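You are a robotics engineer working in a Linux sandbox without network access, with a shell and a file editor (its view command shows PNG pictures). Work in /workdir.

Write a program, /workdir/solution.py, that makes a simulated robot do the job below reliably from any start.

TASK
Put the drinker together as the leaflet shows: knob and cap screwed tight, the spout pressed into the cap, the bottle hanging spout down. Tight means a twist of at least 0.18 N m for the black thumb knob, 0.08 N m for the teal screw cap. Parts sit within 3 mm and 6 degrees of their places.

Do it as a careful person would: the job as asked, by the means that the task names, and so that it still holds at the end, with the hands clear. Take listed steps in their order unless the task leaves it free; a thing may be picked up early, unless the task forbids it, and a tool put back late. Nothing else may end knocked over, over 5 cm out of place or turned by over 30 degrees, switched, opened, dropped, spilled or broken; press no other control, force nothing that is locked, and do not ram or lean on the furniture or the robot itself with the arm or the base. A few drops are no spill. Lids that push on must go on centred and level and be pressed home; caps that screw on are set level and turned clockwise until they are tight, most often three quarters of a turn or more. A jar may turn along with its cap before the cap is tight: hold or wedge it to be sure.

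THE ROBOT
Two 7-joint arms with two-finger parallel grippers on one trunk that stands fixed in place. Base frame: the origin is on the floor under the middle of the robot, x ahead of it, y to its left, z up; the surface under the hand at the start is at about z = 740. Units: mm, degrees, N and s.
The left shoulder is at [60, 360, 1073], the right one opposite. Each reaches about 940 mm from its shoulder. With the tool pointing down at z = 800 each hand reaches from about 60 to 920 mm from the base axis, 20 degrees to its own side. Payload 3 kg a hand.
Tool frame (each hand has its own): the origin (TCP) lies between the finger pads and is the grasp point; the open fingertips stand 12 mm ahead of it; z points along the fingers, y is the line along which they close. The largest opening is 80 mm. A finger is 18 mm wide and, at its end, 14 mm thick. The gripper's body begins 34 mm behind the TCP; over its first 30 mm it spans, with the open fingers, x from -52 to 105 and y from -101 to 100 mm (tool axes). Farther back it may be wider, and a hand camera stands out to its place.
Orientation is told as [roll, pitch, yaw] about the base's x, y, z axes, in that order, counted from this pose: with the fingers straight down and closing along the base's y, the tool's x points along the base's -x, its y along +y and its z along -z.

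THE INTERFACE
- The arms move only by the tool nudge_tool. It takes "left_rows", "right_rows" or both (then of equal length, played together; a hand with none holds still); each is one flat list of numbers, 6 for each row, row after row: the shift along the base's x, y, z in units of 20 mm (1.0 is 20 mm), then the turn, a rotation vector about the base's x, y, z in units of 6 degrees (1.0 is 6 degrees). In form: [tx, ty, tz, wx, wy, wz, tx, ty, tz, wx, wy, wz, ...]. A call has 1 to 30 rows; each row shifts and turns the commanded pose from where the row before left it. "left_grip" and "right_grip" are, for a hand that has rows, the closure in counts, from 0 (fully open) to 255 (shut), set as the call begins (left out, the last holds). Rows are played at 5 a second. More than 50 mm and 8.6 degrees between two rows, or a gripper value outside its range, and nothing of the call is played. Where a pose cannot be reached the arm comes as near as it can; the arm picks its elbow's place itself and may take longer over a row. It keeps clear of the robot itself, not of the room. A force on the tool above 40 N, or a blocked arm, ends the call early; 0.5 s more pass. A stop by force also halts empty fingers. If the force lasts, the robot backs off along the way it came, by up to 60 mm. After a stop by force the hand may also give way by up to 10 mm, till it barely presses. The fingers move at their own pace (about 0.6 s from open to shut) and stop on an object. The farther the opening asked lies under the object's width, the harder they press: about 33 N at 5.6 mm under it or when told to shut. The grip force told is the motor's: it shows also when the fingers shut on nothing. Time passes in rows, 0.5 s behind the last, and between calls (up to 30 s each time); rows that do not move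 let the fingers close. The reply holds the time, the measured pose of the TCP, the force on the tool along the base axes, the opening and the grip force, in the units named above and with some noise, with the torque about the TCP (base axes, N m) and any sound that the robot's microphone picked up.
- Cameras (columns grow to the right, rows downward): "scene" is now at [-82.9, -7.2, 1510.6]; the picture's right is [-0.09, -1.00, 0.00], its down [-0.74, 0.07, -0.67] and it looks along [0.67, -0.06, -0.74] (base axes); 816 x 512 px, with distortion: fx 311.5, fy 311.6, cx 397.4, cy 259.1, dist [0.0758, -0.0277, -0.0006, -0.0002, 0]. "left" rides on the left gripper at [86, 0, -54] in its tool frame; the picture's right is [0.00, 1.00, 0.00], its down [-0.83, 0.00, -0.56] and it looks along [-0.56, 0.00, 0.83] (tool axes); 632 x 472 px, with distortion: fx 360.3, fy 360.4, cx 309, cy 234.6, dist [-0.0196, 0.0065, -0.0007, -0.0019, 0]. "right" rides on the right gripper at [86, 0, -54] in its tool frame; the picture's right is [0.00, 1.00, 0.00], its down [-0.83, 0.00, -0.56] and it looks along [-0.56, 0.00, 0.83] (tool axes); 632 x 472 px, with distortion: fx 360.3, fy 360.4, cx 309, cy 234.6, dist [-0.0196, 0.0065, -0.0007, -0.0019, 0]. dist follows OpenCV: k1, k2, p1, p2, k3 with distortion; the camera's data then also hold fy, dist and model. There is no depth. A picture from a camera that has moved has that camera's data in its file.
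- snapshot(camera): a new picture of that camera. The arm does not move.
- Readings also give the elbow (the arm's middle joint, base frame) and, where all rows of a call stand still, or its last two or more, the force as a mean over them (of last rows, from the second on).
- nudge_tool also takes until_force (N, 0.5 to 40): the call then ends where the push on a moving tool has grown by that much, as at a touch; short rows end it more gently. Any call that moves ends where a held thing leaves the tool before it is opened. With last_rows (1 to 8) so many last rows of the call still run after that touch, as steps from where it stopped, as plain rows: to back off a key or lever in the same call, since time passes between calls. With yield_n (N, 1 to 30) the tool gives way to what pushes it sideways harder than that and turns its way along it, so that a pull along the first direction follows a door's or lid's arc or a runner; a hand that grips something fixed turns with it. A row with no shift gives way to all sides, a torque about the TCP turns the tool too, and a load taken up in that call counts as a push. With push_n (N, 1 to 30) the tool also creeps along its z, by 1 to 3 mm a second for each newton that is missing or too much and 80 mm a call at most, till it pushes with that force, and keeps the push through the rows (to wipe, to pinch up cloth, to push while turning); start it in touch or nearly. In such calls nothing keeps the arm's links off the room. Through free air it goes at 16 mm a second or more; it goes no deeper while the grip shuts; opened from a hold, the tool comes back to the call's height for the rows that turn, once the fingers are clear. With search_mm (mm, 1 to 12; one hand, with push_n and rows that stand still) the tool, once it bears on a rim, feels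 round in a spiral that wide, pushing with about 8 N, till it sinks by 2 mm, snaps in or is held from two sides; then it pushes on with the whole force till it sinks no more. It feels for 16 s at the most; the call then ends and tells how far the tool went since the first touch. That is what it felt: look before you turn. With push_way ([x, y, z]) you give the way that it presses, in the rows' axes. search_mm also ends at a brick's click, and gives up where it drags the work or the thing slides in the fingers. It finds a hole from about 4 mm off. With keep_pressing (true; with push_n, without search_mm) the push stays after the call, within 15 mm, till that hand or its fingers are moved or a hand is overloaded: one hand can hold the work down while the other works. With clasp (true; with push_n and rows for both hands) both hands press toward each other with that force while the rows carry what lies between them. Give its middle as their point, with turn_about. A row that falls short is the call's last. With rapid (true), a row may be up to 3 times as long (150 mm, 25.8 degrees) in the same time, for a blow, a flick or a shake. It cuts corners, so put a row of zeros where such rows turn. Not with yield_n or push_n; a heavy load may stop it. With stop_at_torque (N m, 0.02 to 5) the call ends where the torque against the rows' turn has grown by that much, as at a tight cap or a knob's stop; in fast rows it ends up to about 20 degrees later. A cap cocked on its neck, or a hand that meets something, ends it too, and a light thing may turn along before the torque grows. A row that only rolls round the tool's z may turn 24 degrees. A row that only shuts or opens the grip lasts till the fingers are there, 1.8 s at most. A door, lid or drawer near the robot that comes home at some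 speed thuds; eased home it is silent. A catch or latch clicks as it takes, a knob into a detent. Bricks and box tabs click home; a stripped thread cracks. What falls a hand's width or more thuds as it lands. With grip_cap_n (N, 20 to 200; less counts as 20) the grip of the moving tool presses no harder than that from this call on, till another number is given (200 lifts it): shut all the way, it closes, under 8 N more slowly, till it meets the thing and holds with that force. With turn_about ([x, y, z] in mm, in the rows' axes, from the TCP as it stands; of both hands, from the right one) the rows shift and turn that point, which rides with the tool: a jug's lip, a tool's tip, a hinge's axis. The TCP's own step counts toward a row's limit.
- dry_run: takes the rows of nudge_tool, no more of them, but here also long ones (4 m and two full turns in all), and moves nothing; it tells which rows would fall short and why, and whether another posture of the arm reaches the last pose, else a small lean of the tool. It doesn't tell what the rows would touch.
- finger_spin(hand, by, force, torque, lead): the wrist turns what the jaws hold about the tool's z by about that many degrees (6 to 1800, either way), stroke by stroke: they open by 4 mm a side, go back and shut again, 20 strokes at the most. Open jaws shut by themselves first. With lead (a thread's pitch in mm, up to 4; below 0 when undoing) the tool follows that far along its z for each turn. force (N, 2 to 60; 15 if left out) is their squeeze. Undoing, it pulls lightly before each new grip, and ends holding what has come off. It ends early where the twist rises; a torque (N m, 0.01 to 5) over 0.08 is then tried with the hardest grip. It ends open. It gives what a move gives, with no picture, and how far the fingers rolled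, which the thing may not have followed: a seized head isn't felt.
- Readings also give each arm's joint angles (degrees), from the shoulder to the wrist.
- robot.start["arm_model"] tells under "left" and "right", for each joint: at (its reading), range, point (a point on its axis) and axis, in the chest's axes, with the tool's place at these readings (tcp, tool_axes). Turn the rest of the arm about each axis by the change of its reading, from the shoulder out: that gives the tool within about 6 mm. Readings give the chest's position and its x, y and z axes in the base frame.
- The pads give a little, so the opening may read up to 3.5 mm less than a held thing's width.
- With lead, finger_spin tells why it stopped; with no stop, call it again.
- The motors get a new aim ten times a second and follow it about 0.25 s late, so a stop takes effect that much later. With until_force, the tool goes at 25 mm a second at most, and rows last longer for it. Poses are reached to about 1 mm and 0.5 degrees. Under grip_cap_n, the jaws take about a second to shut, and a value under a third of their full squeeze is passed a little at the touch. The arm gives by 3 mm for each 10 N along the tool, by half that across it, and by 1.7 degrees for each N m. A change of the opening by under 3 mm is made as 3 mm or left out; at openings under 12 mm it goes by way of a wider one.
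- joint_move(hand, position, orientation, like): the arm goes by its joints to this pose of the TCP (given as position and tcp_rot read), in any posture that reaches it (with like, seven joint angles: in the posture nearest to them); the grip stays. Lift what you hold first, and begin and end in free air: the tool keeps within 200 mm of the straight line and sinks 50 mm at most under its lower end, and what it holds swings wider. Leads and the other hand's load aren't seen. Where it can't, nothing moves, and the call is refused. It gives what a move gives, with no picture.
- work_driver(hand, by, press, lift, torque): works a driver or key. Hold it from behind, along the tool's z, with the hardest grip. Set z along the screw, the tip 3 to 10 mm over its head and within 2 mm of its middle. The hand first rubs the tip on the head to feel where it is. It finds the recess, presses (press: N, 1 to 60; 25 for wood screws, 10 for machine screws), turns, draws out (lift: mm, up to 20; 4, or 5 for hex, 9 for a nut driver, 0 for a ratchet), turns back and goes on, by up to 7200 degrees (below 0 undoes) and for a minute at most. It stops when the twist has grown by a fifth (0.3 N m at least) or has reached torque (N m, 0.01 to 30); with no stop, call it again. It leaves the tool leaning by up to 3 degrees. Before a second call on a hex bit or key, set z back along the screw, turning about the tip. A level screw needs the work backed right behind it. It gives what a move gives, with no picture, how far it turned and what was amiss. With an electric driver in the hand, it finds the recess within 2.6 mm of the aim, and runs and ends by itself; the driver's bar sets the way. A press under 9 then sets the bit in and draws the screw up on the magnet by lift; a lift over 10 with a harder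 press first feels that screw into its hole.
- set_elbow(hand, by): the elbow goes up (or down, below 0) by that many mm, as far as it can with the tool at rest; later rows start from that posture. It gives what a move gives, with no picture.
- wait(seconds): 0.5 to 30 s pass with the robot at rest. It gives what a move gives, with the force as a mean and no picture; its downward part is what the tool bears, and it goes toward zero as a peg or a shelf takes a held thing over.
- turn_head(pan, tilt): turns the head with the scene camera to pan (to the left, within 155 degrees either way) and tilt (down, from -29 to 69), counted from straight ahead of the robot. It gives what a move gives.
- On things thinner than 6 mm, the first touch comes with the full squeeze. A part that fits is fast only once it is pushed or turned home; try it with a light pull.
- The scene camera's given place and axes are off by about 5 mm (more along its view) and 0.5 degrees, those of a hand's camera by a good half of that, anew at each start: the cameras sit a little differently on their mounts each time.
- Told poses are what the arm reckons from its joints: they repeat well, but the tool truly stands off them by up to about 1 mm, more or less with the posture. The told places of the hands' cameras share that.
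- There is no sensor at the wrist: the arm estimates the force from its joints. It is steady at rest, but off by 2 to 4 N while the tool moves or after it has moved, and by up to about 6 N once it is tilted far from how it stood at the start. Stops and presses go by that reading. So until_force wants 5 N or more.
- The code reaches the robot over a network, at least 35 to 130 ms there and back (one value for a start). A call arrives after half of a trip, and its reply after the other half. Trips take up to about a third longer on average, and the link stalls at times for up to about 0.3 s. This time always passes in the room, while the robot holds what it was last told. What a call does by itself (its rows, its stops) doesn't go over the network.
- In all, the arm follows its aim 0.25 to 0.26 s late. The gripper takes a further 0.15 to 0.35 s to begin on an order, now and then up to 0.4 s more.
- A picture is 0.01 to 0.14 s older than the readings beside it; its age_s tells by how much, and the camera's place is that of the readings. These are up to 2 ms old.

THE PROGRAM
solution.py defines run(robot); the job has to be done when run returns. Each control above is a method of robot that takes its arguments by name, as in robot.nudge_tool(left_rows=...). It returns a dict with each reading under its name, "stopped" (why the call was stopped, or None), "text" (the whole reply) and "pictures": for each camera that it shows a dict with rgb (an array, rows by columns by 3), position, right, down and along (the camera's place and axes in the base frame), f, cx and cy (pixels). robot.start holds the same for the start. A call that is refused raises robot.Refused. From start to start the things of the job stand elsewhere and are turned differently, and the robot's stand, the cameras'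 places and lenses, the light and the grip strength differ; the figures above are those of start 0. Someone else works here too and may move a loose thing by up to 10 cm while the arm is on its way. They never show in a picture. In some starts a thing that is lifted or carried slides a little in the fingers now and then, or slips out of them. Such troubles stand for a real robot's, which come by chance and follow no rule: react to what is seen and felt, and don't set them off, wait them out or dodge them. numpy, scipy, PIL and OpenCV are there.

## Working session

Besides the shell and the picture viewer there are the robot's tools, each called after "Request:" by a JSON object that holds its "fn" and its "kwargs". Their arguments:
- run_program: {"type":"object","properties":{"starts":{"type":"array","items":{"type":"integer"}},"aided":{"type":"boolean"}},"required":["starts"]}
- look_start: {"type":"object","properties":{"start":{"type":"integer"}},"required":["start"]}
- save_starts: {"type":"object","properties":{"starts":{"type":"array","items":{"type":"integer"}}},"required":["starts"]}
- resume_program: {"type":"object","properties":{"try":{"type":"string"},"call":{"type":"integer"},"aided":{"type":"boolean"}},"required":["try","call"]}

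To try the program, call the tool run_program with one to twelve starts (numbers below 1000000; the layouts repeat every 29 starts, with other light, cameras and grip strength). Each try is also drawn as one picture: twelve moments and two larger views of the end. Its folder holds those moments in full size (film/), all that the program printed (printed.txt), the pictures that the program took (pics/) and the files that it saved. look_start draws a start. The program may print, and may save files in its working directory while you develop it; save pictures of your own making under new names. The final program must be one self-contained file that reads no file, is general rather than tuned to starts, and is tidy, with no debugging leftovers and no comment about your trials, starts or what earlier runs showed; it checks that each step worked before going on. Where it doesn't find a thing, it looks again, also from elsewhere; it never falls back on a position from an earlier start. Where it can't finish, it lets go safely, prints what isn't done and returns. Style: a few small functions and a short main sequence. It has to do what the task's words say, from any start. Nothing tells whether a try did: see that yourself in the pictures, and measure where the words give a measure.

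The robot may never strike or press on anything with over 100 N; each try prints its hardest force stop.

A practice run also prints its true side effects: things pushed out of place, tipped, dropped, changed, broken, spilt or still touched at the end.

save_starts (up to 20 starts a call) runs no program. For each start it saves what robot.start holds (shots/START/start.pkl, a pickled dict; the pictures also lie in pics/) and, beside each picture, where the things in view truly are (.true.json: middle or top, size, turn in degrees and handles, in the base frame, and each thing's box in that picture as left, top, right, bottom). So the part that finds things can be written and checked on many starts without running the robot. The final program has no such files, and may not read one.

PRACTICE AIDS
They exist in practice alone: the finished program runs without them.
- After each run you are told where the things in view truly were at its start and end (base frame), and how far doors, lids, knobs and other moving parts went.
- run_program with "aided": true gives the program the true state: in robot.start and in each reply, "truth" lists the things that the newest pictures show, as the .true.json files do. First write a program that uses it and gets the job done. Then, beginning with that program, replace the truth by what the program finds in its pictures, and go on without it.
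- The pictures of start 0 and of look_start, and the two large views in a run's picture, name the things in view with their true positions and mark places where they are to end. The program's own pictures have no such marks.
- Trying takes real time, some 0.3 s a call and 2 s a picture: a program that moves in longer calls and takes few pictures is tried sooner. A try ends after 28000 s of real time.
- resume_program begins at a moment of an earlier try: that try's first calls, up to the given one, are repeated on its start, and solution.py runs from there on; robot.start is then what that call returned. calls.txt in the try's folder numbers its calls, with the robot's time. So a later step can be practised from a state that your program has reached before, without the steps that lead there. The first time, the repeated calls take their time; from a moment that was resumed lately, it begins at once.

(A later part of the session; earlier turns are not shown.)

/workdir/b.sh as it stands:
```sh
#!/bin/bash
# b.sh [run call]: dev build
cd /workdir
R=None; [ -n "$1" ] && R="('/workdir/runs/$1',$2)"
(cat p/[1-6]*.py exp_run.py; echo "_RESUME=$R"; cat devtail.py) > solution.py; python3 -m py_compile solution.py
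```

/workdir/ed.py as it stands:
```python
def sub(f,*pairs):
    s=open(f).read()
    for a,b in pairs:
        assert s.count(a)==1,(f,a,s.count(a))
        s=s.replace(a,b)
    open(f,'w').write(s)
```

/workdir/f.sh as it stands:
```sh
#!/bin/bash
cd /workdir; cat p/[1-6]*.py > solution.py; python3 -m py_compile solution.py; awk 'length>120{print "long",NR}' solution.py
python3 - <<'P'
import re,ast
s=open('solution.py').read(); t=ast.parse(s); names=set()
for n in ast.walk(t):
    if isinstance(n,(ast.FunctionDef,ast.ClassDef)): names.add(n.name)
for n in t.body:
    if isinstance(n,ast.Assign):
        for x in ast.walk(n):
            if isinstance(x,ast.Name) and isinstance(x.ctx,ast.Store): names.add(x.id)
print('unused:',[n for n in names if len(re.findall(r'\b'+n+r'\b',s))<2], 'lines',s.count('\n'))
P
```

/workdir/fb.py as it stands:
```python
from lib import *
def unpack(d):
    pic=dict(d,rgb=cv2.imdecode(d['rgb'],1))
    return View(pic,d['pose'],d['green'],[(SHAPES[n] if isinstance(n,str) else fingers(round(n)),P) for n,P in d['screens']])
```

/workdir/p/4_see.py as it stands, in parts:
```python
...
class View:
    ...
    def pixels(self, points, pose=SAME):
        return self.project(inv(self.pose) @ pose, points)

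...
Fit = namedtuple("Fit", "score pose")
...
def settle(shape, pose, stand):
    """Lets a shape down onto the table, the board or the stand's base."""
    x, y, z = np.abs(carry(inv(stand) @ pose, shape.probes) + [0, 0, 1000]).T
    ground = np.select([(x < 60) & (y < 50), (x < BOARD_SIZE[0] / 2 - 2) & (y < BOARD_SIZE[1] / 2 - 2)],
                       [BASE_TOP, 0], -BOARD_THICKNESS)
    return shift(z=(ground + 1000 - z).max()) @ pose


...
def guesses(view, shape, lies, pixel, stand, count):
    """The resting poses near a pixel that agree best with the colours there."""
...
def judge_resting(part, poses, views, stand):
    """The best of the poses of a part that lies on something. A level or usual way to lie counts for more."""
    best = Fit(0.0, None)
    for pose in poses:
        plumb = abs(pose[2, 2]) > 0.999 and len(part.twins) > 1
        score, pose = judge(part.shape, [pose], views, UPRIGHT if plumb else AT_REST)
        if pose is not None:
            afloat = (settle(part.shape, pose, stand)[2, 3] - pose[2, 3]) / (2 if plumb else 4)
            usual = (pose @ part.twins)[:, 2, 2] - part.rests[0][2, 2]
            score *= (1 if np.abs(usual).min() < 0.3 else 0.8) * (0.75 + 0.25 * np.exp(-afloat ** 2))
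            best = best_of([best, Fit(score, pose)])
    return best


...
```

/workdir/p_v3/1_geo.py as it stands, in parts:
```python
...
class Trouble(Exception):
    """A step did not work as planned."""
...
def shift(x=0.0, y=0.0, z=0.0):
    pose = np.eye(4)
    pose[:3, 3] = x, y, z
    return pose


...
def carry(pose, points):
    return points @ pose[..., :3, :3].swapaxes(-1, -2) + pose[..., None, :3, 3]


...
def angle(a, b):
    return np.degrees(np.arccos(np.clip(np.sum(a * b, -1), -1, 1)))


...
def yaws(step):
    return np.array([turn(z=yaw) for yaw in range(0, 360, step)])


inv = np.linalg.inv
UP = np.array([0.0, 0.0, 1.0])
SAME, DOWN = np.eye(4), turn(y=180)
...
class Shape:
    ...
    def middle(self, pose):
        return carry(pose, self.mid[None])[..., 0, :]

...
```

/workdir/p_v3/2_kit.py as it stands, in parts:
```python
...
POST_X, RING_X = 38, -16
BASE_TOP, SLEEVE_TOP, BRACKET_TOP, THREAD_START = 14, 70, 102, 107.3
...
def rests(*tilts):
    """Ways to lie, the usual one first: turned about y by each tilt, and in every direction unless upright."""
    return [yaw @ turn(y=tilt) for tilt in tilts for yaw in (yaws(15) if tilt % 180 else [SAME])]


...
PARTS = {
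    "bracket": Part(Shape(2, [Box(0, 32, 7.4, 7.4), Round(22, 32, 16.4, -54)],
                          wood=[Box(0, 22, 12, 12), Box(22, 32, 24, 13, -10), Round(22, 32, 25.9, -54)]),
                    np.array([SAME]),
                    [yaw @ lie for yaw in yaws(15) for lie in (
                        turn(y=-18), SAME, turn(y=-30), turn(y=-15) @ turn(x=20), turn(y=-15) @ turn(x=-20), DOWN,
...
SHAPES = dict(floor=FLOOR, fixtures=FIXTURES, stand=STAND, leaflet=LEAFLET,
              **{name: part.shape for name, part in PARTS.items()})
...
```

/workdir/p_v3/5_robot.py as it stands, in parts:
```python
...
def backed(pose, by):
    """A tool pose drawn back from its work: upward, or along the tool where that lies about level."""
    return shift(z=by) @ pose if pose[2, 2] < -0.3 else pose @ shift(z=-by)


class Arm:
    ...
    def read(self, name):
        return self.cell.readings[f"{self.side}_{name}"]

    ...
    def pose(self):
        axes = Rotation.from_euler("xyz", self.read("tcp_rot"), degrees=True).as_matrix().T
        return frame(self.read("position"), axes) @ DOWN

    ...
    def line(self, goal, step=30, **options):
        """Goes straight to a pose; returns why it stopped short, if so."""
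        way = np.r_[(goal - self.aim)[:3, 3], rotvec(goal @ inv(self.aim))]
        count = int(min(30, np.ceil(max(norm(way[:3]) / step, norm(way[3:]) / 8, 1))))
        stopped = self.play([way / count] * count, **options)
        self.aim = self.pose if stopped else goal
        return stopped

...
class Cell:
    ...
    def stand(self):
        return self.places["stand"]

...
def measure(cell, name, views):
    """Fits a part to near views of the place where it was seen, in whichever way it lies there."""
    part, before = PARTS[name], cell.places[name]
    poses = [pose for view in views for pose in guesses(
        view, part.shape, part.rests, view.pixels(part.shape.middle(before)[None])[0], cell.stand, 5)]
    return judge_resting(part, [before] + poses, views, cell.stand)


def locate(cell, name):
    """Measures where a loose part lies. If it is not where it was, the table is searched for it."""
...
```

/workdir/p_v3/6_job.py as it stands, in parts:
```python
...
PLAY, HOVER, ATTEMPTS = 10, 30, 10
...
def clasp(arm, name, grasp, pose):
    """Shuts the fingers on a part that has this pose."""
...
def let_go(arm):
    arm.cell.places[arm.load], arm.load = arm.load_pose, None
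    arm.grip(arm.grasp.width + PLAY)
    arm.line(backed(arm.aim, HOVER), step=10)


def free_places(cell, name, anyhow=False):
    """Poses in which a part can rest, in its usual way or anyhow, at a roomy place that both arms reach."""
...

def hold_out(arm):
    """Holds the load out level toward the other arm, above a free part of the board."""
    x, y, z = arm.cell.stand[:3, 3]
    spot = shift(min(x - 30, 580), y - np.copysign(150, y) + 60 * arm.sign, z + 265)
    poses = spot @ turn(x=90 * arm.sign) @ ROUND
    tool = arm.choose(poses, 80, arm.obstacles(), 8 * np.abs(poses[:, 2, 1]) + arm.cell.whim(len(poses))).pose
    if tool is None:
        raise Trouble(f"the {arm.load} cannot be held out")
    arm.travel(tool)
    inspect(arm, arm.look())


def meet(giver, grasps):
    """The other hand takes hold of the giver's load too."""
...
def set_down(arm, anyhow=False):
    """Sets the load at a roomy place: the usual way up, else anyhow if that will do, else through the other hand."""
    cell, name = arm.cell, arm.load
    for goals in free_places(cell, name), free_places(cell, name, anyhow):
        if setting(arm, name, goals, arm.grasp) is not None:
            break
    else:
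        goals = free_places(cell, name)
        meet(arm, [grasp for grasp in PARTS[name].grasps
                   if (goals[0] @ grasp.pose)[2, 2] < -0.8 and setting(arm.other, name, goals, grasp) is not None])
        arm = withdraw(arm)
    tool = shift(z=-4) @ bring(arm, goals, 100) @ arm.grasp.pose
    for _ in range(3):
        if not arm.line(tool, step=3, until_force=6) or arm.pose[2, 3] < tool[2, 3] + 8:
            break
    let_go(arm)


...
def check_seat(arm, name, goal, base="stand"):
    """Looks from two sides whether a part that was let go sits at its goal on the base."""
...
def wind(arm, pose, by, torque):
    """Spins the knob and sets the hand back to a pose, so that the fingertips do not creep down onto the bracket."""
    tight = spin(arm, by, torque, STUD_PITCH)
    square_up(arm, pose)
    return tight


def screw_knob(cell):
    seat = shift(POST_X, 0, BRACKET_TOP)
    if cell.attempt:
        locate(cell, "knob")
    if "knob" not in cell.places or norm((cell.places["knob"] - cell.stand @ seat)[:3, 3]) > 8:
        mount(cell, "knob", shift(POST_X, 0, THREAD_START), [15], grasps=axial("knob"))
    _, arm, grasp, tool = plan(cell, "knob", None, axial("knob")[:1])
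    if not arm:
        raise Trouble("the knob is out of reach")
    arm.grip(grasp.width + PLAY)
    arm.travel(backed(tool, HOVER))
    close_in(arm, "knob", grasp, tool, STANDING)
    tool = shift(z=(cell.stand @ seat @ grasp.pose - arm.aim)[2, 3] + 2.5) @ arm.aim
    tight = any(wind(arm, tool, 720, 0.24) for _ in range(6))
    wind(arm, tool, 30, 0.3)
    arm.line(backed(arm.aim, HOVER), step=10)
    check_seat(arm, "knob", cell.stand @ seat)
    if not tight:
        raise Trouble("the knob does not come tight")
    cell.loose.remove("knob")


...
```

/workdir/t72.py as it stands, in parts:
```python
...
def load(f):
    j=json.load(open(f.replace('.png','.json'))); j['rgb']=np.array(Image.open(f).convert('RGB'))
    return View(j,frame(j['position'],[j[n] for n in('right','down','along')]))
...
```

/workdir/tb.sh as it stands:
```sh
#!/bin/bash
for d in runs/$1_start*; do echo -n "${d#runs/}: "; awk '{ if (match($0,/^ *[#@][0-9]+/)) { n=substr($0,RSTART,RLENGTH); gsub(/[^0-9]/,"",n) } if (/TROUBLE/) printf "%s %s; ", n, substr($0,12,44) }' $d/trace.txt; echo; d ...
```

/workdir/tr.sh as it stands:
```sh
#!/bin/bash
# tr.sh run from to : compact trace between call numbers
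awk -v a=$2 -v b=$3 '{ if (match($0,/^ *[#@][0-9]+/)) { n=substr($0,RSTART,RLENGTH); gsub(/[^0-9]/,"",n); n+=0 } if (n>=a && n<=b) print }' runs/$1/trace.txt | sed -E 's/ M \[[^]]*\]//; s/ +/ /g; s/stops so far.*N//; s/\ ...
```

View /workdir/v/a.png

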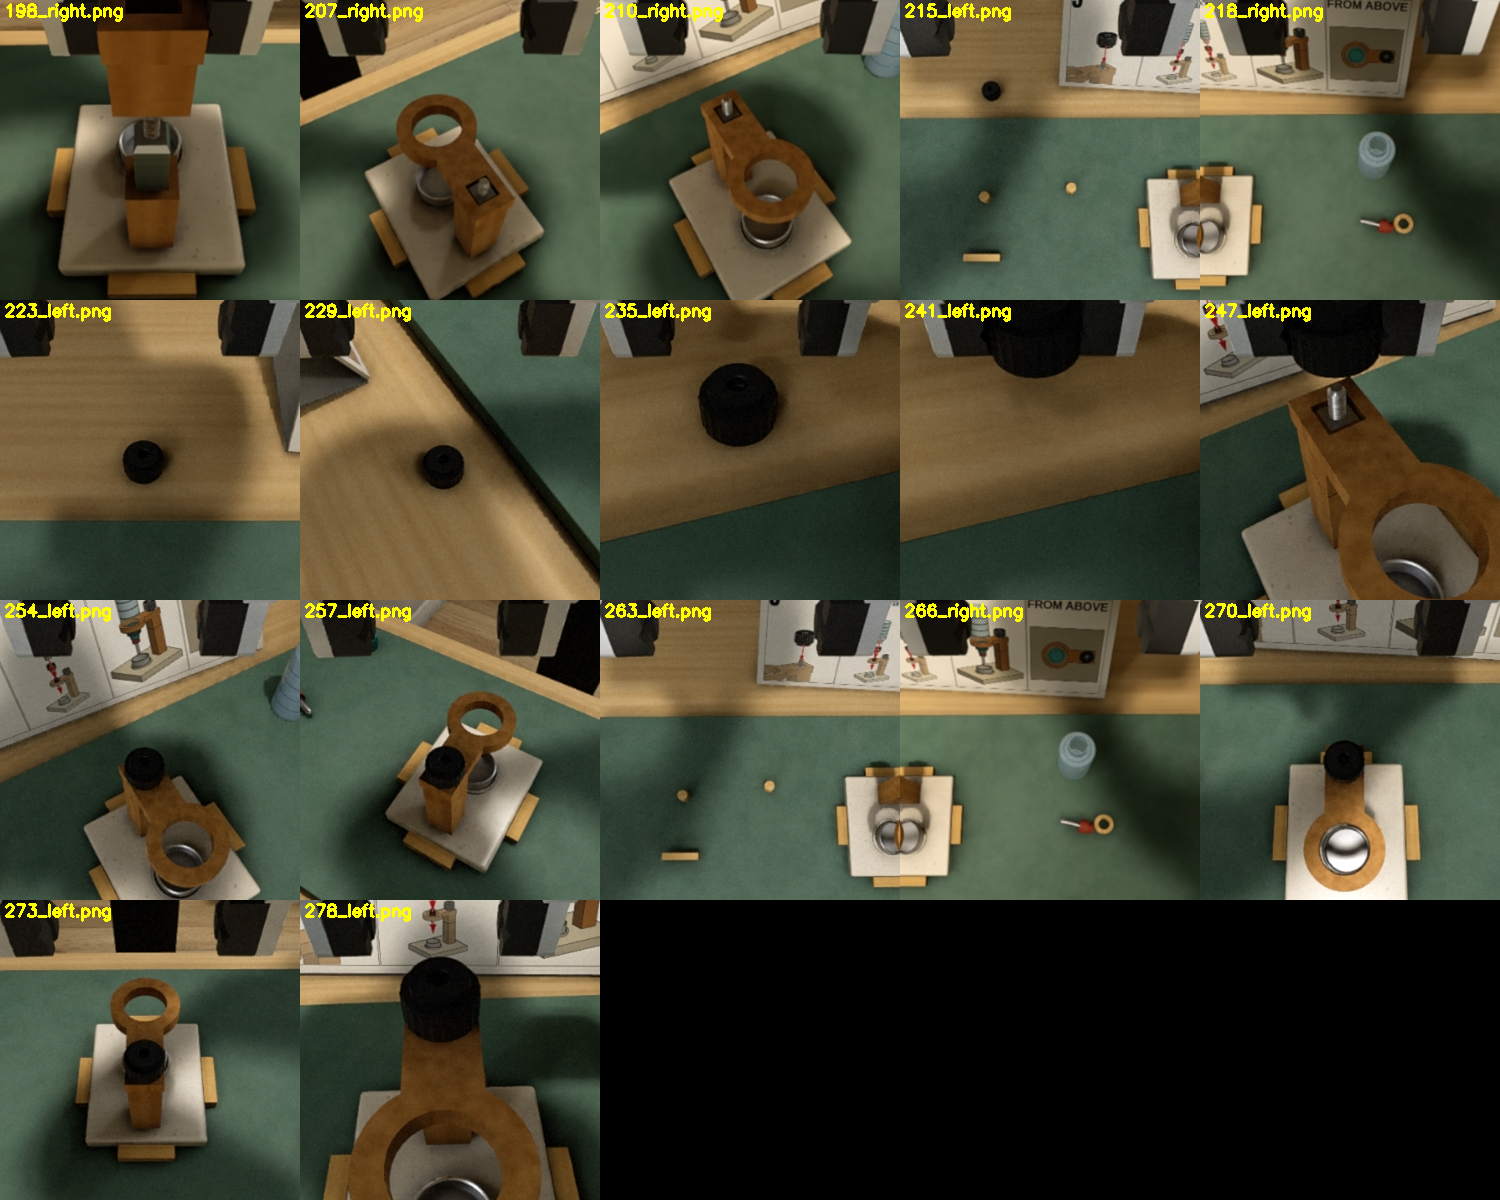

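```bash
cd /workdir; python3 - <<'E'
from ed import sub
sub('p/4_see.py',
('''    """The best of the poses of a part that lies on something. A level or usual way to lie counts for more."""''',
 '''    """The best of the poses of a part. One that is unusual, afloat or, worse, sunk in the ground counts for less."""'''),
('''            afloat = (settle(part.shape, pose, stand)[2, 3] - pose[2, 3]) / (2 if plumb else 4)
            usual = (pose @ part.twins)[:, 2, 2] - part.rests[0][2, 2]
            score *= (1 if np.abs(usual).min() < 0.3 else 0.8) * (0.75 + 0.25 * np.exp(-afloat ** 2))
''','''            sunk = (settle(part.shape, pose, stand)[2, 3] - pose[2, 3]) / (1.6 if plumb else 4)
            usual = np.abs((pose @ part.twins)[:, 2, 2] - part.rests[0][2, 2]).min() < 0.3
            score *= (1 if usual else 0.85) * (1 - (0.45 if plumb and sunk > 0 else 0.25) * (1 - np.exp(-sunk ** 2)))
'''))
sub('p/6_job.py',
('''def hold_out(arm):''','''def places_as_held(arm):
    """Poses of the load with the hand upright over a roomy place, till the load or the fingertips nearly touch."""
    shape, inside = SHAPES[arm.load], inv(arm.grasp.pose)
    x, y, _ = shape.middle(free_places(arm.cell, arm.load)[0])
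    height = max(carry(inside, shape.hull)[:, 2].max(), 13)
    return shift(x, y, arm.cell.stand[2, 3] + height) @ yaws(30) @ DOWN @ inside


def hold_out(arm):'''),
('''    """Sets the load at a roomy place: the usual way up, else anyhow if that will do, else through the other hand."""
    cell, name = arm.cell, arm.load
    for goals in free_places(cell, name), free_places(cell, name, anyhow):
''','''    """Sets the load at a roomy place: the usual way up, else anyhow if that must do, else through the other hand."""
    cell, name, choices = arm.cell, arm.load, [free_places(arm.cell, arm.load)]
    if anyhow or arm.other.load:
        choices += [free_places(cell, name, anyhow=True)] + ([] if arm.by_foot else [places_as_held(arm)])
    for goals in choices:
'''),
('''        goals = free_places(cell, name)
        meet(arm,''','''        goals = choices[0]
        meet(arm,'''),
('''def screw_knob(cell):
    seat = shift(POST_X, 0, BRACKET_TOP)
    if cell.attempt:
        locate(cell, "knob")
''','''def lift_off(arm, name, grasp):
    """Lifts the part between the open fingers, unless a light pull shows that it is fast."""
    clasp(arm, name, grasp, arm.pose @ inv(grasp.pose))
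    del arm.cell.places[name]
    if arm.line(backed(arm.aim, HOVER), step=3, until_force=5):
        let_go(arm)


def screw_knob(cell):
    seat = shift(POST_X, 0, BRACKET_TOP)
    if cell.attempt:
        cell.places.setdefault("knob", cell.stand @ seat)
        locate(cell, "knob")
'''),
('''    tight = any(wind(arm, tool, 720, 0.24) for _ in range(6))
    wind(arm, tool, 30, 0.3)
    arm.line(backed(arm.aim, HOVER), step=10)
    check_seat(arm, "knob", cell.stand @ seat)
    if not tight:
        raise Trouble("the knob does not come tight")
''','''    if not any(wind(arm, tool, 720, 0.24) for _ in range(6)):
        lift_off(arm, "knob", grasp)
        raise Trouble("the knob does not come tight")
    wind(arm, tool, 30, 0.3)
    arm.line(backed(arm.aim, HOVER), step=10)
    check_seat(arm, "knob", cell.stand @ seat)
'''))
E
./f.sh
cat > t74.py <<'E'
exec(open("/workdir/lib.py").read()); exec(open('fb.py').read().split('\n',1)[1])
K=PARTS['knob']; sh=K.shape
class C: pass
for d in sorted(glob.glob('runs/042_start*/knob.pkl')):
    for r in pickle.load(open(d,'rb')):
        if r['kind']!='measure': continue
        vs=[unpack(v) for v in r['views']]; t=r['truth']; c=C(); c.stand=r['stand']; c.places={'knob':r['before']}
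        s,P=measure(c,'knob',vs)
        poses=[r['before']]+[p for v in vs for p in guesses(v,sh,K.rests,v.pixels(sh.middle(r['before'])[None])[0],c.stand,5)]
        other=judge_resting(K,[p for p in poses if abs(p[2,2]-P[2,2])>.5],vs,c.stand)
        print(d[14:17],t['tilt'],'%.2f'%s,'tilt %.0f'%angle(P[:3,2],UP),(sh.middle(P)-t['centre']).round(1),'runner-up %.2f'%other.score,other.pose is not None and angle(other.pose[:3,2],UP).round())
E
python3 t74.py
```

```text
unused: ['run'] lines 1585
543 180 0.39 tilt 180 [-0.3  0.5  0.6] runner-up 0.27 0.0
543 0 0.47 tilt 0 [ 0.2 -0.1  0.7] runner-up 0.17 91.0
572 180 0.39 tilt 180 [ 0.1 -0.2  1.3] runner-up 0.26 0.0
572 180 0.47 tilt 180 [ 0.5 -0.7  0.7] runner-up 0.33 0.0
572 0 0.44 tilt 0 [-0.4 -0.2  0.6] runner-up 0.20 180.0
601 180 0.40 tilt 180 [0.2 0.2 0.2] runner-up 0.26 0.0
601 0 0.52 tilt 0 [-0.3 -0.7  0.9] runner-up 0.24 180.0
630 180 0.47 tilt 180 [-0.1  0.7  0.5] runner-up 0.30 0.0
630 0 0.56 tilt 0 [0.1 0.5 0.8] runner-up 0.23 180.0
659 180 0.43 tilt 180 [-0.4  1.3  0.6] runner-up 0.30 0.0
659 0 0.54 tilt 0 [-0.3  0.   0.8] runner-up 0.18 88.0
688 180 0.33 tilt 180 [ 0.4 -0.3  1.3] runner-up 0.23 0.0
688 180 0.40 tilt 180 [ 0.8 -0.4  1.4] runner-up 0.28 0.0
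688 0 0.43 tilt 0 [0.4 0.4 0.8] runner-up 0.16 91.0
717 180 0.36 tilt 180 [-0.  -0.2  0.5] runner-up 0.25 0.0
717 0 0.35 tilt 0 [ 0.9 -0.9 -0. ] runner-up 0.18 89.0
746 180 0.45 tilt 180 [-0.2  0.2  1.1] runner-up 0.25 0.0
746 0 0.55 tilt 0 [-0.5 -0.5  0.7] runner-up 0.24 89.0
775 180 0.40 tilt 180 [-0.1 -0.1 -0. ] runner-up 0.27 0.0
775 0 0.46 tilt 0 [-0.2  0.2  0. ] runner-up 0.16 90.0
```

```bash
cd /workdir; cat > exp_run.py <<'E'

_whole=run
def run(robot):
    global measure,setting
    m0,s0=measure,setting; state=dict(lied=False,n=0)
    def measure(cell,name,views):
        f=m0(cell,name,views)
        if name=='knob' and not state['lied'] and f.pose is not None and f.pose[2,2]<-.9:
            state['lied']=True; print('test: knob taken for upright'); return Fit(f.score,f.pose@shift(z=16.8+2.4)@DOWN)
        return f
    def setting(arm,name,goals,grasp):
        if name=='spout' and len(goals)!=12: print('test: no setting',len(goals)); return None
        return s0(arm,name,goals,grasp)
    _whole(robot)
E
./b.sh
```

```text
(no output)
```

Request:
{"fn": "run_program", "kwargs": {"starts": [543,507,511], "aided": true}}

```text
start 543: the program ran to its end; ended at 998 s after 450 calls; force stops 0; side effects: none; picture: runs/043_start543/film.png
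truly, at the start (base frame, mm): steel drip dish middle [726.0, 96.0, 764.0], turned 94.0 degrees; square wooden sleeve middle [644.0, 191.0, 785.0], turned 71.0 degrees; ring bracket middle [562.0, 237.0, 773.0], turned -174.0 degrees; drinker bottle middle [702.0, -198.0, 807.0], turned -94.0 degrees; black thumb knob middle [817.0, 272.0, 748.0], turned 109.0 degrees; teal screw cap middle [508.0, -196.0, 769.0], turned 120.0 degrees; steel spout middle [621.0, -201.0, 765.0], turned 73.0 degrees; drinker stand middle [623.0, 10.0, 814.0], turned -90.0 degrees; drinker kit board middle [623.0, 10.0, 759.0], turned -90.0 degrees; drinker leaflet middle [910.0, -41.0, 873.0], turned -93.0 degrees
truly, at the end (base frame, mm): steel drip dish middle [608.0, 10.0, 778.0], turned -56.0 degrees; square wooden sleeve middle [661.0, 10.0, 799.0], turned -1.0 degrees; ring bracket middle [629.0, 10.0, 843.0], turned -91.0 degrees; drinker bottle middle [607.0, 10.0, 889.0], turned 26.0 degrees; black thumb knob middle [661.0, 10.0, 867.0], turned -42.0 degrees; steel spout middle [607.0, 10.0, 815.0], turned 151.0 degrees
test: knob taken for upright
Trouble: the knob is no longer where it was
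The drinker is put together.
real 1067s cpu 124s

start 507: the program ran to its end; ended at 955 s after 429 calls; force stops 0; side effects: none; picture: runs/043_start507/film.png
truly, at the start (base frame, mm): steel drip dish middle [534.0, 261.0, 764.0], turned 4.0 degrees; square wooden sleeve middle [582.0, 351.0, 785.0], turned -73.0 degrees; ring bracket middle [535.0, 148.0, 766.0], turned -170.0 degrees; drinker bottle middle [677.0, -199.0, 807.0], turned 165.0 degrees; black thumb knob middle [669.0, 329.0, 765.0], turned -121.0 degrees; teal screw cap middle [701.0, 121.0, 769.0], turned 60.0 degrees; steel spout middle [767.0, -80.0, 765.0], turned -86.0 degrees; drinker stand middle [623.0, 10.0, 814.0], turned -90.0 degrees; drinker kit board middle [623.0, 10.0, 759.0], turned -90.0 degrees
truly, at the end (base frame, mm): steel drip dish middle [607.0, 10.0, 778.0], turned -147.0 degrees; square wooden sleeve middle [661.0, 9.0, 799.0], turned 179.0 degrees; ring bracket middle [628.0, 10.0, 843.0], turned -91.0 degrees; drinker bottle middle [607.0, 10.0, 889.0], turned 107.0 degrees; black thumb knob middle [661.0, 10.0, 867.0], turned 168.0 degrees
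Trouble: the fingers met something on their way to the dish
test: no setting 24
test: no setting 25
The drinker is put together.
real 1006s cpu 110s

start 511: the program ran to its end; ended at 978 s after 434 calls; force stops 0; side effects: none; picture: runs/043_start511/film.png
truly, at the start (base frame, mm): steel drip dish middle [571.0, 176.0, 764.0], turned -108.0 degrees; square wooden sleeve middle [434.0, -29.0, 785.0], turned -95.0 degrees; ring bracket middle [658.0, 353.0, 766.0], turned -97.0 degrees; drinker bottle middle [577.0, -128.0, 807.0], turned -86.0 degrees; black thumb knob middle [577.0, 349.0, 765.0], turned 2.0 degrees; teal screw cap middle [705.0, -125.0, 769.0], turned 90.0 degrees; steel spout middle [704.0, 80.0, 765.0], turned 11.0 degrees; drinker stand middle [573.0, 60.0, 814.0], turned -90.0 degrees; drinker kit board middle [573.0, 60.0, 759.0], turned -90.0 degrees; drinker leaflet middle [871.0, 100.0, 873.0], turned -98.0 degrees
truly, at the end (base frame, mm): steel drip dish middle [556.0, 60.0, 778.0], turned 123.0 degrees; square wooden sleeve middle [611.0, 59.0, 799.0], turned -91.0 degrees; ring bracket middle [578.0, 60.0, 843.0], turned -91.0 degrees; drinker bottle middle [558.0, 61.0, 889.0], turned -117.0 degrees; black thumb knob middle [611.0, 59.0, 867.0], turned -69.0 degrees; teal screw cap middle [558.0, 61.0, 840.0], turned 69.0 degrees; steel spout middle [558.0, 61.0, 815.0], turned -80.0 degrees
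test: no setting 24
test: no setting 25
The drinker is put together.
real 1029s cpu 124s
```

```bash
cd /workdir; ./tb.sh 043; grep -n "knob" runs/043_start543/trace.txt | cut -c1-190 | head -50; echo; grep -n "spout" runs/043_start507/trace.txt | cut -c1-190 | tail -30
```

```text
043_start507: 58 the fingers met something on their way to th; 
043_start511: 
043_start543: 180 the knob is no longer where it was; 
14: @17 judge knob n24 v2 score 0.26 err [-2.2 -0.5 -1.6] tilt 0/180 at [817. 272. 748.] 1.7s
32: @44 judge knob n1 v2 score 0.39 err [-0.6  0.3 -3.5] tilt 1/180 at [817. 272. 748.] 0.1s
69: @84 judge knob n1 v2 score 0.36 err [-0.6  0.1 -2.6] tilt 2/180 at [817. 272. 748.] 0.0s
105: @124 judge knob n1 v2 score 0.37 err [-0.7  0.5 -3.5] tilt 3/180 at [817. 272. 748.] 0.1s
140: @164 judge knob n1 v2 score 0.38 err [-0.1  0.2 -3.5] tilt 1/180 at [817. 272. 748.] 0.1s
149: @174 judge knob n15 v2 score 0.38 err [-0.4  0.3  0.4] tilt 180/180 at [817. 272. 748.] 1.4s
150: plan knob left cost 4.3 w26 at [-0.  0. 18.] dir [ 0.  0. -1.] 0.7s
155: @180 judge knob n1 v1 score 0.00 err [-42.7 -66.8  -2. ] tilt 0/180 at [859. 339. 748.] 0.2s
156:!! TROUBLE the knob is no longer where it was
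163: @189 judge knob n1 v2 score 0.00 err [-47.6 -67.2  -2.1] tilt 1/180 at [859. 339. 748.] 0.1s
164: @189 judge knob n17 v2 score 0.29 err [-3.2 -0.6  0.8] tilt 0/180 at [859. 339. 748.] 1.2s
170: @196 judge knob n15 v2 score 0.40 err [-0.3  0.4  0.5] tilt 180/180 at [859. 339. 748.] 0.8s
174: @202 judge knob n1 v2 score 0.26 err [-0.6  1.   0.5] tilt 177/180 at [859. 339. 748.] 0.1s
175: @202 judge knob n24 v2 score 0.29 err [-2.9 -0.4  0.8] tilt 0/180 at [859. 339. 748.] 1.9s
181: @209 judge knob n15 v2 score 0.38 err [-0.4  0.4  0.3] tilt 180/180 at [859. 339. 748.] 0.7s
182: plan knob None 0.0s
183: plan knob None 0.0s
184: plan knob left cost 12.6 w26 at [0. 0. 2.] dir [-0.  0.  1.] 1.3s
188: @214 judge knob n1 v1 score 0.43 err [-0.2  0.5  0.2] tilt 180/180 at [859. 339. 748.] 0.2s
193: @220 judge knob n0 v1 score 0.44 err [0.3 0.7 0.2] tilt 180/180 at [859. 338. 778.] 0.4s
194: in hand knob: origin [-0.7 -0.  -2. ] change [-0.3 -0.  -0.3] turn [-0.   0.3  0. ]
197: @224 judge knob n0 v1 score 0.53 err [ 0.2 -0.3 -0.6] tilt 90/90 at [ 580.  -86. 1024.] 0.5s
198: in hand knob: origin [-0.8 -0.  -1.9] change [-0.  -0.   0.1] turn [-0.  0.  0.]
202: @229 judge knob n1 v1 score 0.39 err [ 0.  -0.4 -0.6] tilt 90/90 at [ 580.  -87. 1024.] 0.3s
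219: @248 judge knob n1 v2 score 0.38 err [-1.2 -0.5  0.6] tilt 6/0 at [553. 170. 765.] 0.1s
225: @255 judge knob n15 v2 score 0.51 err [-0.2  0.2  0. ] tilt 0/0 at [553. 170. 765.] 1.1s
226: plan knob left cost 8.9 w26 at [-0.  0. 15.] dir [ 0.  0. -1.] 0.6s
230: @260 judge knob n1 v1 score 0.33 err [ 0.  -0.1  0.1] tilt 0/0 at [553. 170. 765.] 0.3s
235: @266 judge knob n0 v1 score 0.35 err [-0.3  0.3 -0.4] tilt 0/0 at [553. 170. 796.] 0.8s
236: in hand knob: origin [ 0.   0.  14.1] change [-0.2  0.  -0.3] turn [-0.  -0.2 -0. ]
239: @270 judge knob n0 v1 score 0.28 err [ 0.4  0.1 -0.1] tilt 0/0 at [661.  10. 890.] 0.9s
240: in hand knob: origin [-0.  -0.  14.2] change [-0.1 -0.   0. ] turn [ 0.  -0.1  0. ]
248: @280 judge knob n2 v2 score 0.37 err [-0.1  0.4  0. ] tilt 1/0 at [661.  10. 873.] 0.6s
249: plan knob right cost 5.3 w26 at [-0.  0. 15.] dir [ 0.  0. -1.] 0.5s
253: @285 judge knob n1 v1 score 0.40 err [0.8 0.1 0. ] tilt 0/0 at [661.  10. 873.] 0.2s
270: @305 judge knob n2 v2 score 0.31 err [ 0.4 -0.5  0.7] tilt 1/0 at [661.  10. 867.] 0.6s

16: @17 judge spout n8 v2 score 0.51 err [ 0.6 -1.4  1.1] tilt 90/90 at [767. -80. 765.] 1.0s
34: @44 judge spout n1 v2 score 0.51 err [ 0.2 -0.7  0.5] tilt 89/90 at [767. -80. 765.] 0.0s
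58: @67 judge spout n1 v2 score 0.49 err [ 0.3 -0.9  1.1] tilt 89/90 at [765. -80. 765.] 0.1s
95: @107 judge spout n1 v2 score 0.49 err [ 0.7 -0.8  0.6] tilt 89/90 at [765. -80. 765.] 0.1s
105: @115 judge spout n1 v2 score 0.49 err [ 0.1 -0.9  0.9] tilt 88/90 at [765. -80. 765.] 0.1s
141: @155 judge spout n1 v2 score 0.48 err [ 0.5 -1.1  0.9] tilt 89/90 at [765. -80. 765.] 0.1s
176: @195 judge spout n1 v2 score 0.52 err [ 0.4 -1.2  0.6] tilt 88/90 at [765. -80. 765.] 0.1s
229: @257 judge spout n1 v2 score 0.49 err [ 0.8 -1.2  0.6] tilt 89/90 at [765. -80. 765.] 0.1s
238: @270 judge spout n1 v2 score 0.49 err [ 0.6 -0.2  0.7] tilt 90/90 at [765. -80. 765.] 0.1s
298: @333 judge spout n1 v2 score 0.52 err [-0.4 -0.8  0.8] tilt 89/90 at [765. -80. 765.] 0.5s
301: @339 judge spout n11 v2 score 0.63 err [ 0.5 -0.7  0.7] tilt 89/90 at [765. -80. 765.] 0.9s
302: plan spout None 0.1s
303: plan spout right cost 14.8 w41.2 at [ 0.  -6.5 20.6] dir [0. 1. 0.] 2.3s
307: @344 judge spout n1 v1 score 0.54 err [ 0.4 -0.6  0.9] tilt 89/90 at [765. -80. 765.] 0.3s
312: @350 judge spout n0 v1 score 0.22 err [-0.1 -0.3  0.1] tilt 89/91 at [765. -80. 796.] 0.7s
313: in hand spout: origin [-0.1 20.6  6.1] change [0.2 0.  0.1] turn [-0.  0. -0.]
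323: @363 judge spout n1 v2 score 0.40 err [ 1.1 -0.2  0.8] tilt 90/90 at [ 529. -151.  766.] 0.5s
326: @369 judge spout n11 v2 score 0.65 err [ 0.2 -1.   0.2] tilt 89/90 at [ 529. -151.  766.] 1.2s
327: plan spout right cost 14.9 w6 at [-6.5  0.  28.5] dir [1. 0. 0.] 0.1s
331: @374 judge spout n1 v1 score 0.66 err [ 0.1 -0.9  0.1] tilt 89/90 at [ 529. -151.  766.] 0.2s
336: @380 judge spout n0 v1 score 0.38 err [ 0.1 -0.8  0.8] tilt 89/90 at [ 529. -151.  795.] 0.8s
337: in hand spout: origin [28.7 -0.   6.6] change [ 0.1 -0.   0.2] turn [ 0.  -0.1 -0. ]
348: @392 judge spout n0 v1 score 0.35 err [ 0.6 -0.6  0.7] tilt 90/91 at [ 579. -196. 1022.] 0.6s
349: in hand spout: origin [28.7 -0.   6.6] change [ 0. -0. -0.] turn [0.  0.2 0. ]
352: @395 judge spout n0 v1 score 0.32 err [-0.4 -0.8  0.4] tilt 91/92 at [ 580. -189. 1021.] 0.9s
353: in hand spout: origin [28.9 -0.   6.6] change [0.1 0.  0. ] turn [-0.  0.  0.]
```

```bash
cd /workdir; ./tr.sh 043_start507 48 80 230; python3 - <<'E'
from ed import sub
sub('exp_run.py',("            state['lied']=True; print('test: knob taken for upright')","            print('test: knob taken for upright')"),
("    global measure,setting\n","    global measure,setting,lift_off\n    l0=lift_off\n    def lift_off(*a): state['lied']=True; print('test: lift off'); l0(*a)\n"),
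("if name=='spout' and len","if 0 and name=='spout' and len"))
E
./b.sh
```

```text
 #49 joint l [552. 288. 908.5] [0. 5.2 -119.9] F [-0.2 -1.7 -0.7] op 70.6 
 @51 judge dish n5 v2 score 0.34 err [1.9 -0.7 0.1] tilt 0/0 at [534. 261. 764.]
 plan dish left cost 7.4 w39 at [0.5 0. 18.5] dir [-0.2 0. -1. ]
 #52 nudge l [552. 288.1 908.5] [0. 5.2 -119.8] F [0. -1.6 -0.6] op 49.5 {'left_grip': 98} 
 #53 joint l [537. 260.1 891.6] [-0.1 8.8 -14.7] F [0. -0.6 -0.1] op 49.5 
 #54 joint l [536.7 260.2 805.8] [-0.1 8.9 -14.8] F [-0.5 -1.7 -0.2] op 49.5 
 @56 judge dish n1 v1 score 0.35 err [1.1 -0.5 0.4] tilt 0/0 at [534. 261. 764.]
 #57 joint l [535.9 260. 797.9] [-0.1 8.8 -14.8] F [0.6 -2. -0.8] op 49.5 
 #58 nudge l [535.4 260.2 782.2] [0. 8.8 -14.8] F [0. -0.5 1.2] op 49.5 {'until_force': 8} row 6: touch
!! TROUBLE the fingers met something on their way to the dish
 #59 nudge l [535.4 260.2 782.2] [0. 8.8 -14.8] F [0.4 -0.5 0.7] op 59.7 {'left_grip': 65} 
 #60 nudge r [519.9 -394.9 1107. ] [0. 0.1 -0.2] F [-0.9 -0.4 0.6] op 80.0 {'right_grip': 0} 
 #61 nudge l [536. 260.6 891.4] [0. 8.7 -14.8] F [-0.8 -1.7 -1.9] op 59.7 
 #62 joint l [661.2 189.1 1143.7] [0.2 22.1 -0.1] F [-0.5 -1.7 -1.3] op 59.7 
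 #65 joint r [659.7 -170.9 1143.9] [0.1 21.9 0. ] F [0.4 -0.9 1.2] op 80.0 
 @67 judge bracket n1 v2 score 0.55 err [0.2 -1.5 -0. ] tilt 18/18 at [535. 148. 766.]
 @67 judge sleeve n0 v2 score 0.00 None
 @67 judge bottle n1 v2 score 0.43 err [1.9 -3. 0.9] tilt 2/0 at [677. -199. 807.]
 @67 judge dish n1 v2 score 0.50 err [0.6 -1. 0.1] tilt 2/0 at [534. 261. 764.]
 @67 judge knob n1 v2 score 0.50 err [0.2 -1.5 1. ] tilt 3/0 at [669. 329. 765.]
 @67 judge cap n1 v2 score 0.69 err [0.1 -1.1 0.3] tilt 1/0 at [701. 121. 769.]
 @67 judge spout n1 v2 score 0.49 err [0.3 -0.9 1.1] tilt 89/90 at [765. -80. 765.]
 #68 joint r [520. -395.5 1106.6] [0.1 -0.1 -0.1] F [-0.5 -0.1 -0.3] op 80.0 
 #69 joint l [518.6 289.5 907.9] [0. 5. -60.2] F [1. -1.7 -1.5] op 59.7 
 #72 joint l [518.9 231.5 908.1] [0. 4.9 60.1] F [0.1 -0.3 -0.5] op 59.7 
 @74 judge dish n5 v2 score 0.32 err [1.4 0.1 0.1] tilt 0/0 at [534. 261. 764.]
 plan dish left cost 10.7 w39 at [0.8 0. 18.4] dir [-0.3 0. -1. ]
 #75 nudge l [519.1 231.4 908.1] [0. 4.9 60. ] F [-0.1 -0.1 -0.6] op 49.5 {'left_grip': 98} 
 #76 joint l [535.7 261.5 892.3] [-0.2 15. 30.2] F [-0.2 -2.6 0.3] op 49.5 
 #77 joint l [536.2 261.1 806. ] [-0.2 15.1 30.2] F [-0.2 -1.1 0.2] op 49.5 
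 @79 judge dish n1 v1 score 0.37 err [0.9 -0.1 0.4] tilt 0/0 at [534. 261. 764.]
 #80 joint l [535.7 261.3 798. ] [-0.3 14.7 30.2] F [-0.2 -1. -0.8] op 49.5 
```

Request:
{"fn": "run_program", "kwargs": {"starts": [572,688], "aided": true}}

```text
start 572: the program ran to its end; ended at 1519 s after 598 calls; force stops 0; side effects: none; picture: runs/044_start572/film.png
truly, at the start (base frame, mm): steel drip dish middle [726.0, 96.0, 764.0], turned 94.0 degrees; square wooden sleeve middle [644.0, 191.0, 785.0], turned 71.0 degrees; ring bracket middle [562.0, 237.0, 773.0], turned -174.0 degrees; drinker bottle middle [702.0, -198.0, 807.0], turned -94.0 degrees; black thumb knob middle [817.0, 272.0, 748.0], turned 109.0 degrees; teal screw cap middle [508.0, -196.0, 769.0], turned 120.0 degrees; steel spout middle [621.0, -201.0, 765.0], turned 73.0 degrees; drinker stand middle [623.0, 10.0, 814.0], turned -90.0 degrees; drinker kit board middle [623.0, 10.0, 759.0], turned -90.0 degrees; drinker leaflet middle [910.0, -41.0, 873.0], turned -93.0 degrees
truly, at the end (base frame, mm): steel drip dish middle [606.0, 10.0, 778.0], turned -56.0 degrees; square wooden sleeve middle [661.0, 9.0, 799.0], turned -1.0 degrees; ring bracket middle [628.0, 10.0, 843.0], turned -91.0 degrees; drinker bottle middle [608.0, 10.0, 889.0], turned 26.0 degrees; black thumb knob middle [661.0, 9.0, 867.0], turned -102.0 degrees; steel spout middle [608.0, 10.0, 815.0], turned 154.0 degrees
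test: knob taken for upright
Trouble: the knob is not in its place
Trouble: the knob was not found
test: lift off
Trouble: the knob does not come tight
The drinker is put together.
real 1438s cpu 143s

start 688: the program ran to its end; ended at 1483 s after 569 calls; force stops 0; side effects: none; picture: runs/044_start688/film.png
truly, at the start (base frame, mm): steel drip dish middle [726.0, 96.0, 764.0], turned 94.0 degrees; square wooden sleeve middle [644.0, 191.0, 785.0], turned 71.0 degrees; ring bracket middle [562.0, 237.0, 773.0], turned -174.0 degrees; drinker bottle middle [702.0, -198.0, 807.0], turned -94.0 degrees; black thumb knob middle [817.0, 272.0, 748.0], turned 109.0 degrees; teal screw cap middle [508.0, -196.0, 769.0], turned 120.0 degrees; steel spout middle [621.0, -200.0, 765.0], turned 73.0 degrees; drinker stand middle [623.0, 10.0, 814.0], turned -90.0 degrees; drinker kit board middle [623.0, 10.0, 759.0], turned -90.0 degrees; drinker leaflet middle [910.0, -40.0, 873.0], turned -93.0 degrees
truly, at the end (base frame, mm): steel drip dish middle [607.0, 11.0, 778.0], turned -48.0 degrees; square wooden sleeve middle [661.0, 10.0, 799.0], turned -2.0 degrees; ring bracket middle [628.0, 10.0, 843.0], turned -91.0 degrees; drinker bottle middle [608.0, 11.0, 889.0], turned -12.0 degrees; black thumb knob middle [661.0, 10.0, 867.0], turned -84.0 degrees; steel spout middle [608.0, 11.0, 815.0], turned 154.0 degrees
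Trouble: the sleeve slipped out of the fingers
Trouble: the bracket slipped out of the fingers
test: knob taken for upright
Trouble: the knob does not sit well
test: lift off
Trouble: the knob does not come tight
The drinker is put together.
real 1476s cpu 139s
```

```bash
cd /workdir; : > exp_run.py; ./f.sh; grep -n "judge sleeve" runs/043_start507/trace.txt | head -8 | cut -c1-160; for d in runs/03[3-7]_* runs/04[2-4]_*; do [ -f $d/trace.txt ] && { n=$(awk '/plan dish/{exit} /judge .* None/{print $3}' $d/trace.txt | sort | uniq -c | tr '\n' ' '); echo "$d $n"; }; done; ls runs/043_start507/pics | head -16; python3 - <<'E'
import glob,cv2,numpy as np
fs=sorted((f for f in glob.glob('runs/043_start507/pics/*left.png')),key=lambda f:int(f.split('/')[-1].split('_')[0]))
print(fs[:4]); cv2.imwrite('v/a.png',cv2.resize(cv2.rotate(cv2.imread(fs[2]),cv2.ROTATE_180),None,fx=1.6,fy=1.6))
E
```

```text
unused: ['run'] lines 1585
11: @17 judge sleeve n0 v2 score 0.00 None 0.0s
29: @44 judge sleeve n0 v2 score 0.00 None 0.0s
53: @67 judge sleeve n0 v2 score 0.00 None 0.0s
91: @107 judge sleeve n0 v2 score 0.00 None 0.0s
101: @115 judge sleeve n12 v2 score 0.58 err [ 0.3 -0.6 -0.2] tilt 0/0 at [582. 351. 785.] 0.5s
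109: @122 judge sleeve n15 v2 score 0.60 err [ 0.7 -0.4  0.8] tilt 0/0 at [582. 351. 785.] 0.7s
114: @127 judge sleeve n1 v1 score 0.53 err [ 0.3 -0.4  0.4] tilt 0/0 at [582. 351. 785.] 0.2s
119: @133 judge sleeve n0 v1 score 0.60 err [ 0.9 -0.5  0.3] tilt 0/0 at [582. 351. 815.] 0.8s
runs/035_start353 
runs/035_start401 
runs/035_start406 
runs/035_start411 
runs/035_start416 
runs/035_start421 
runs/035_start426 
runs/035_start431 
runs/042_start507       2 sleeve 
runs/042_start543 
runs/042_start572       1 knob 
runs/042_start601 
runs/042_start630 
runs/042_start659 
runs/042_start688 
runs/042_start717 
runs/042_start746 
runs/042_start775 
runs/043_start507       2 sleeve 
runs/043_start511 
runs/043_start543 
runs/044_start572 
runs/044_start688 
000_left.json
000_left.png
000_right.json
000_right.png
000_scene.json
000_scene.png
003_scene.json
003_scene.png
008_left.json
008_left.png
011_left.json
011_left.png
016_right.json
016_right.png
020_right.json
020_right.png
['runs/043_start507/pics/000_left.png', 'runs/043_start507/pics/008_left.png', 'runs/043_start507/pics/011_left.png', 'runs/043_start507/pics/025_left.png']
```

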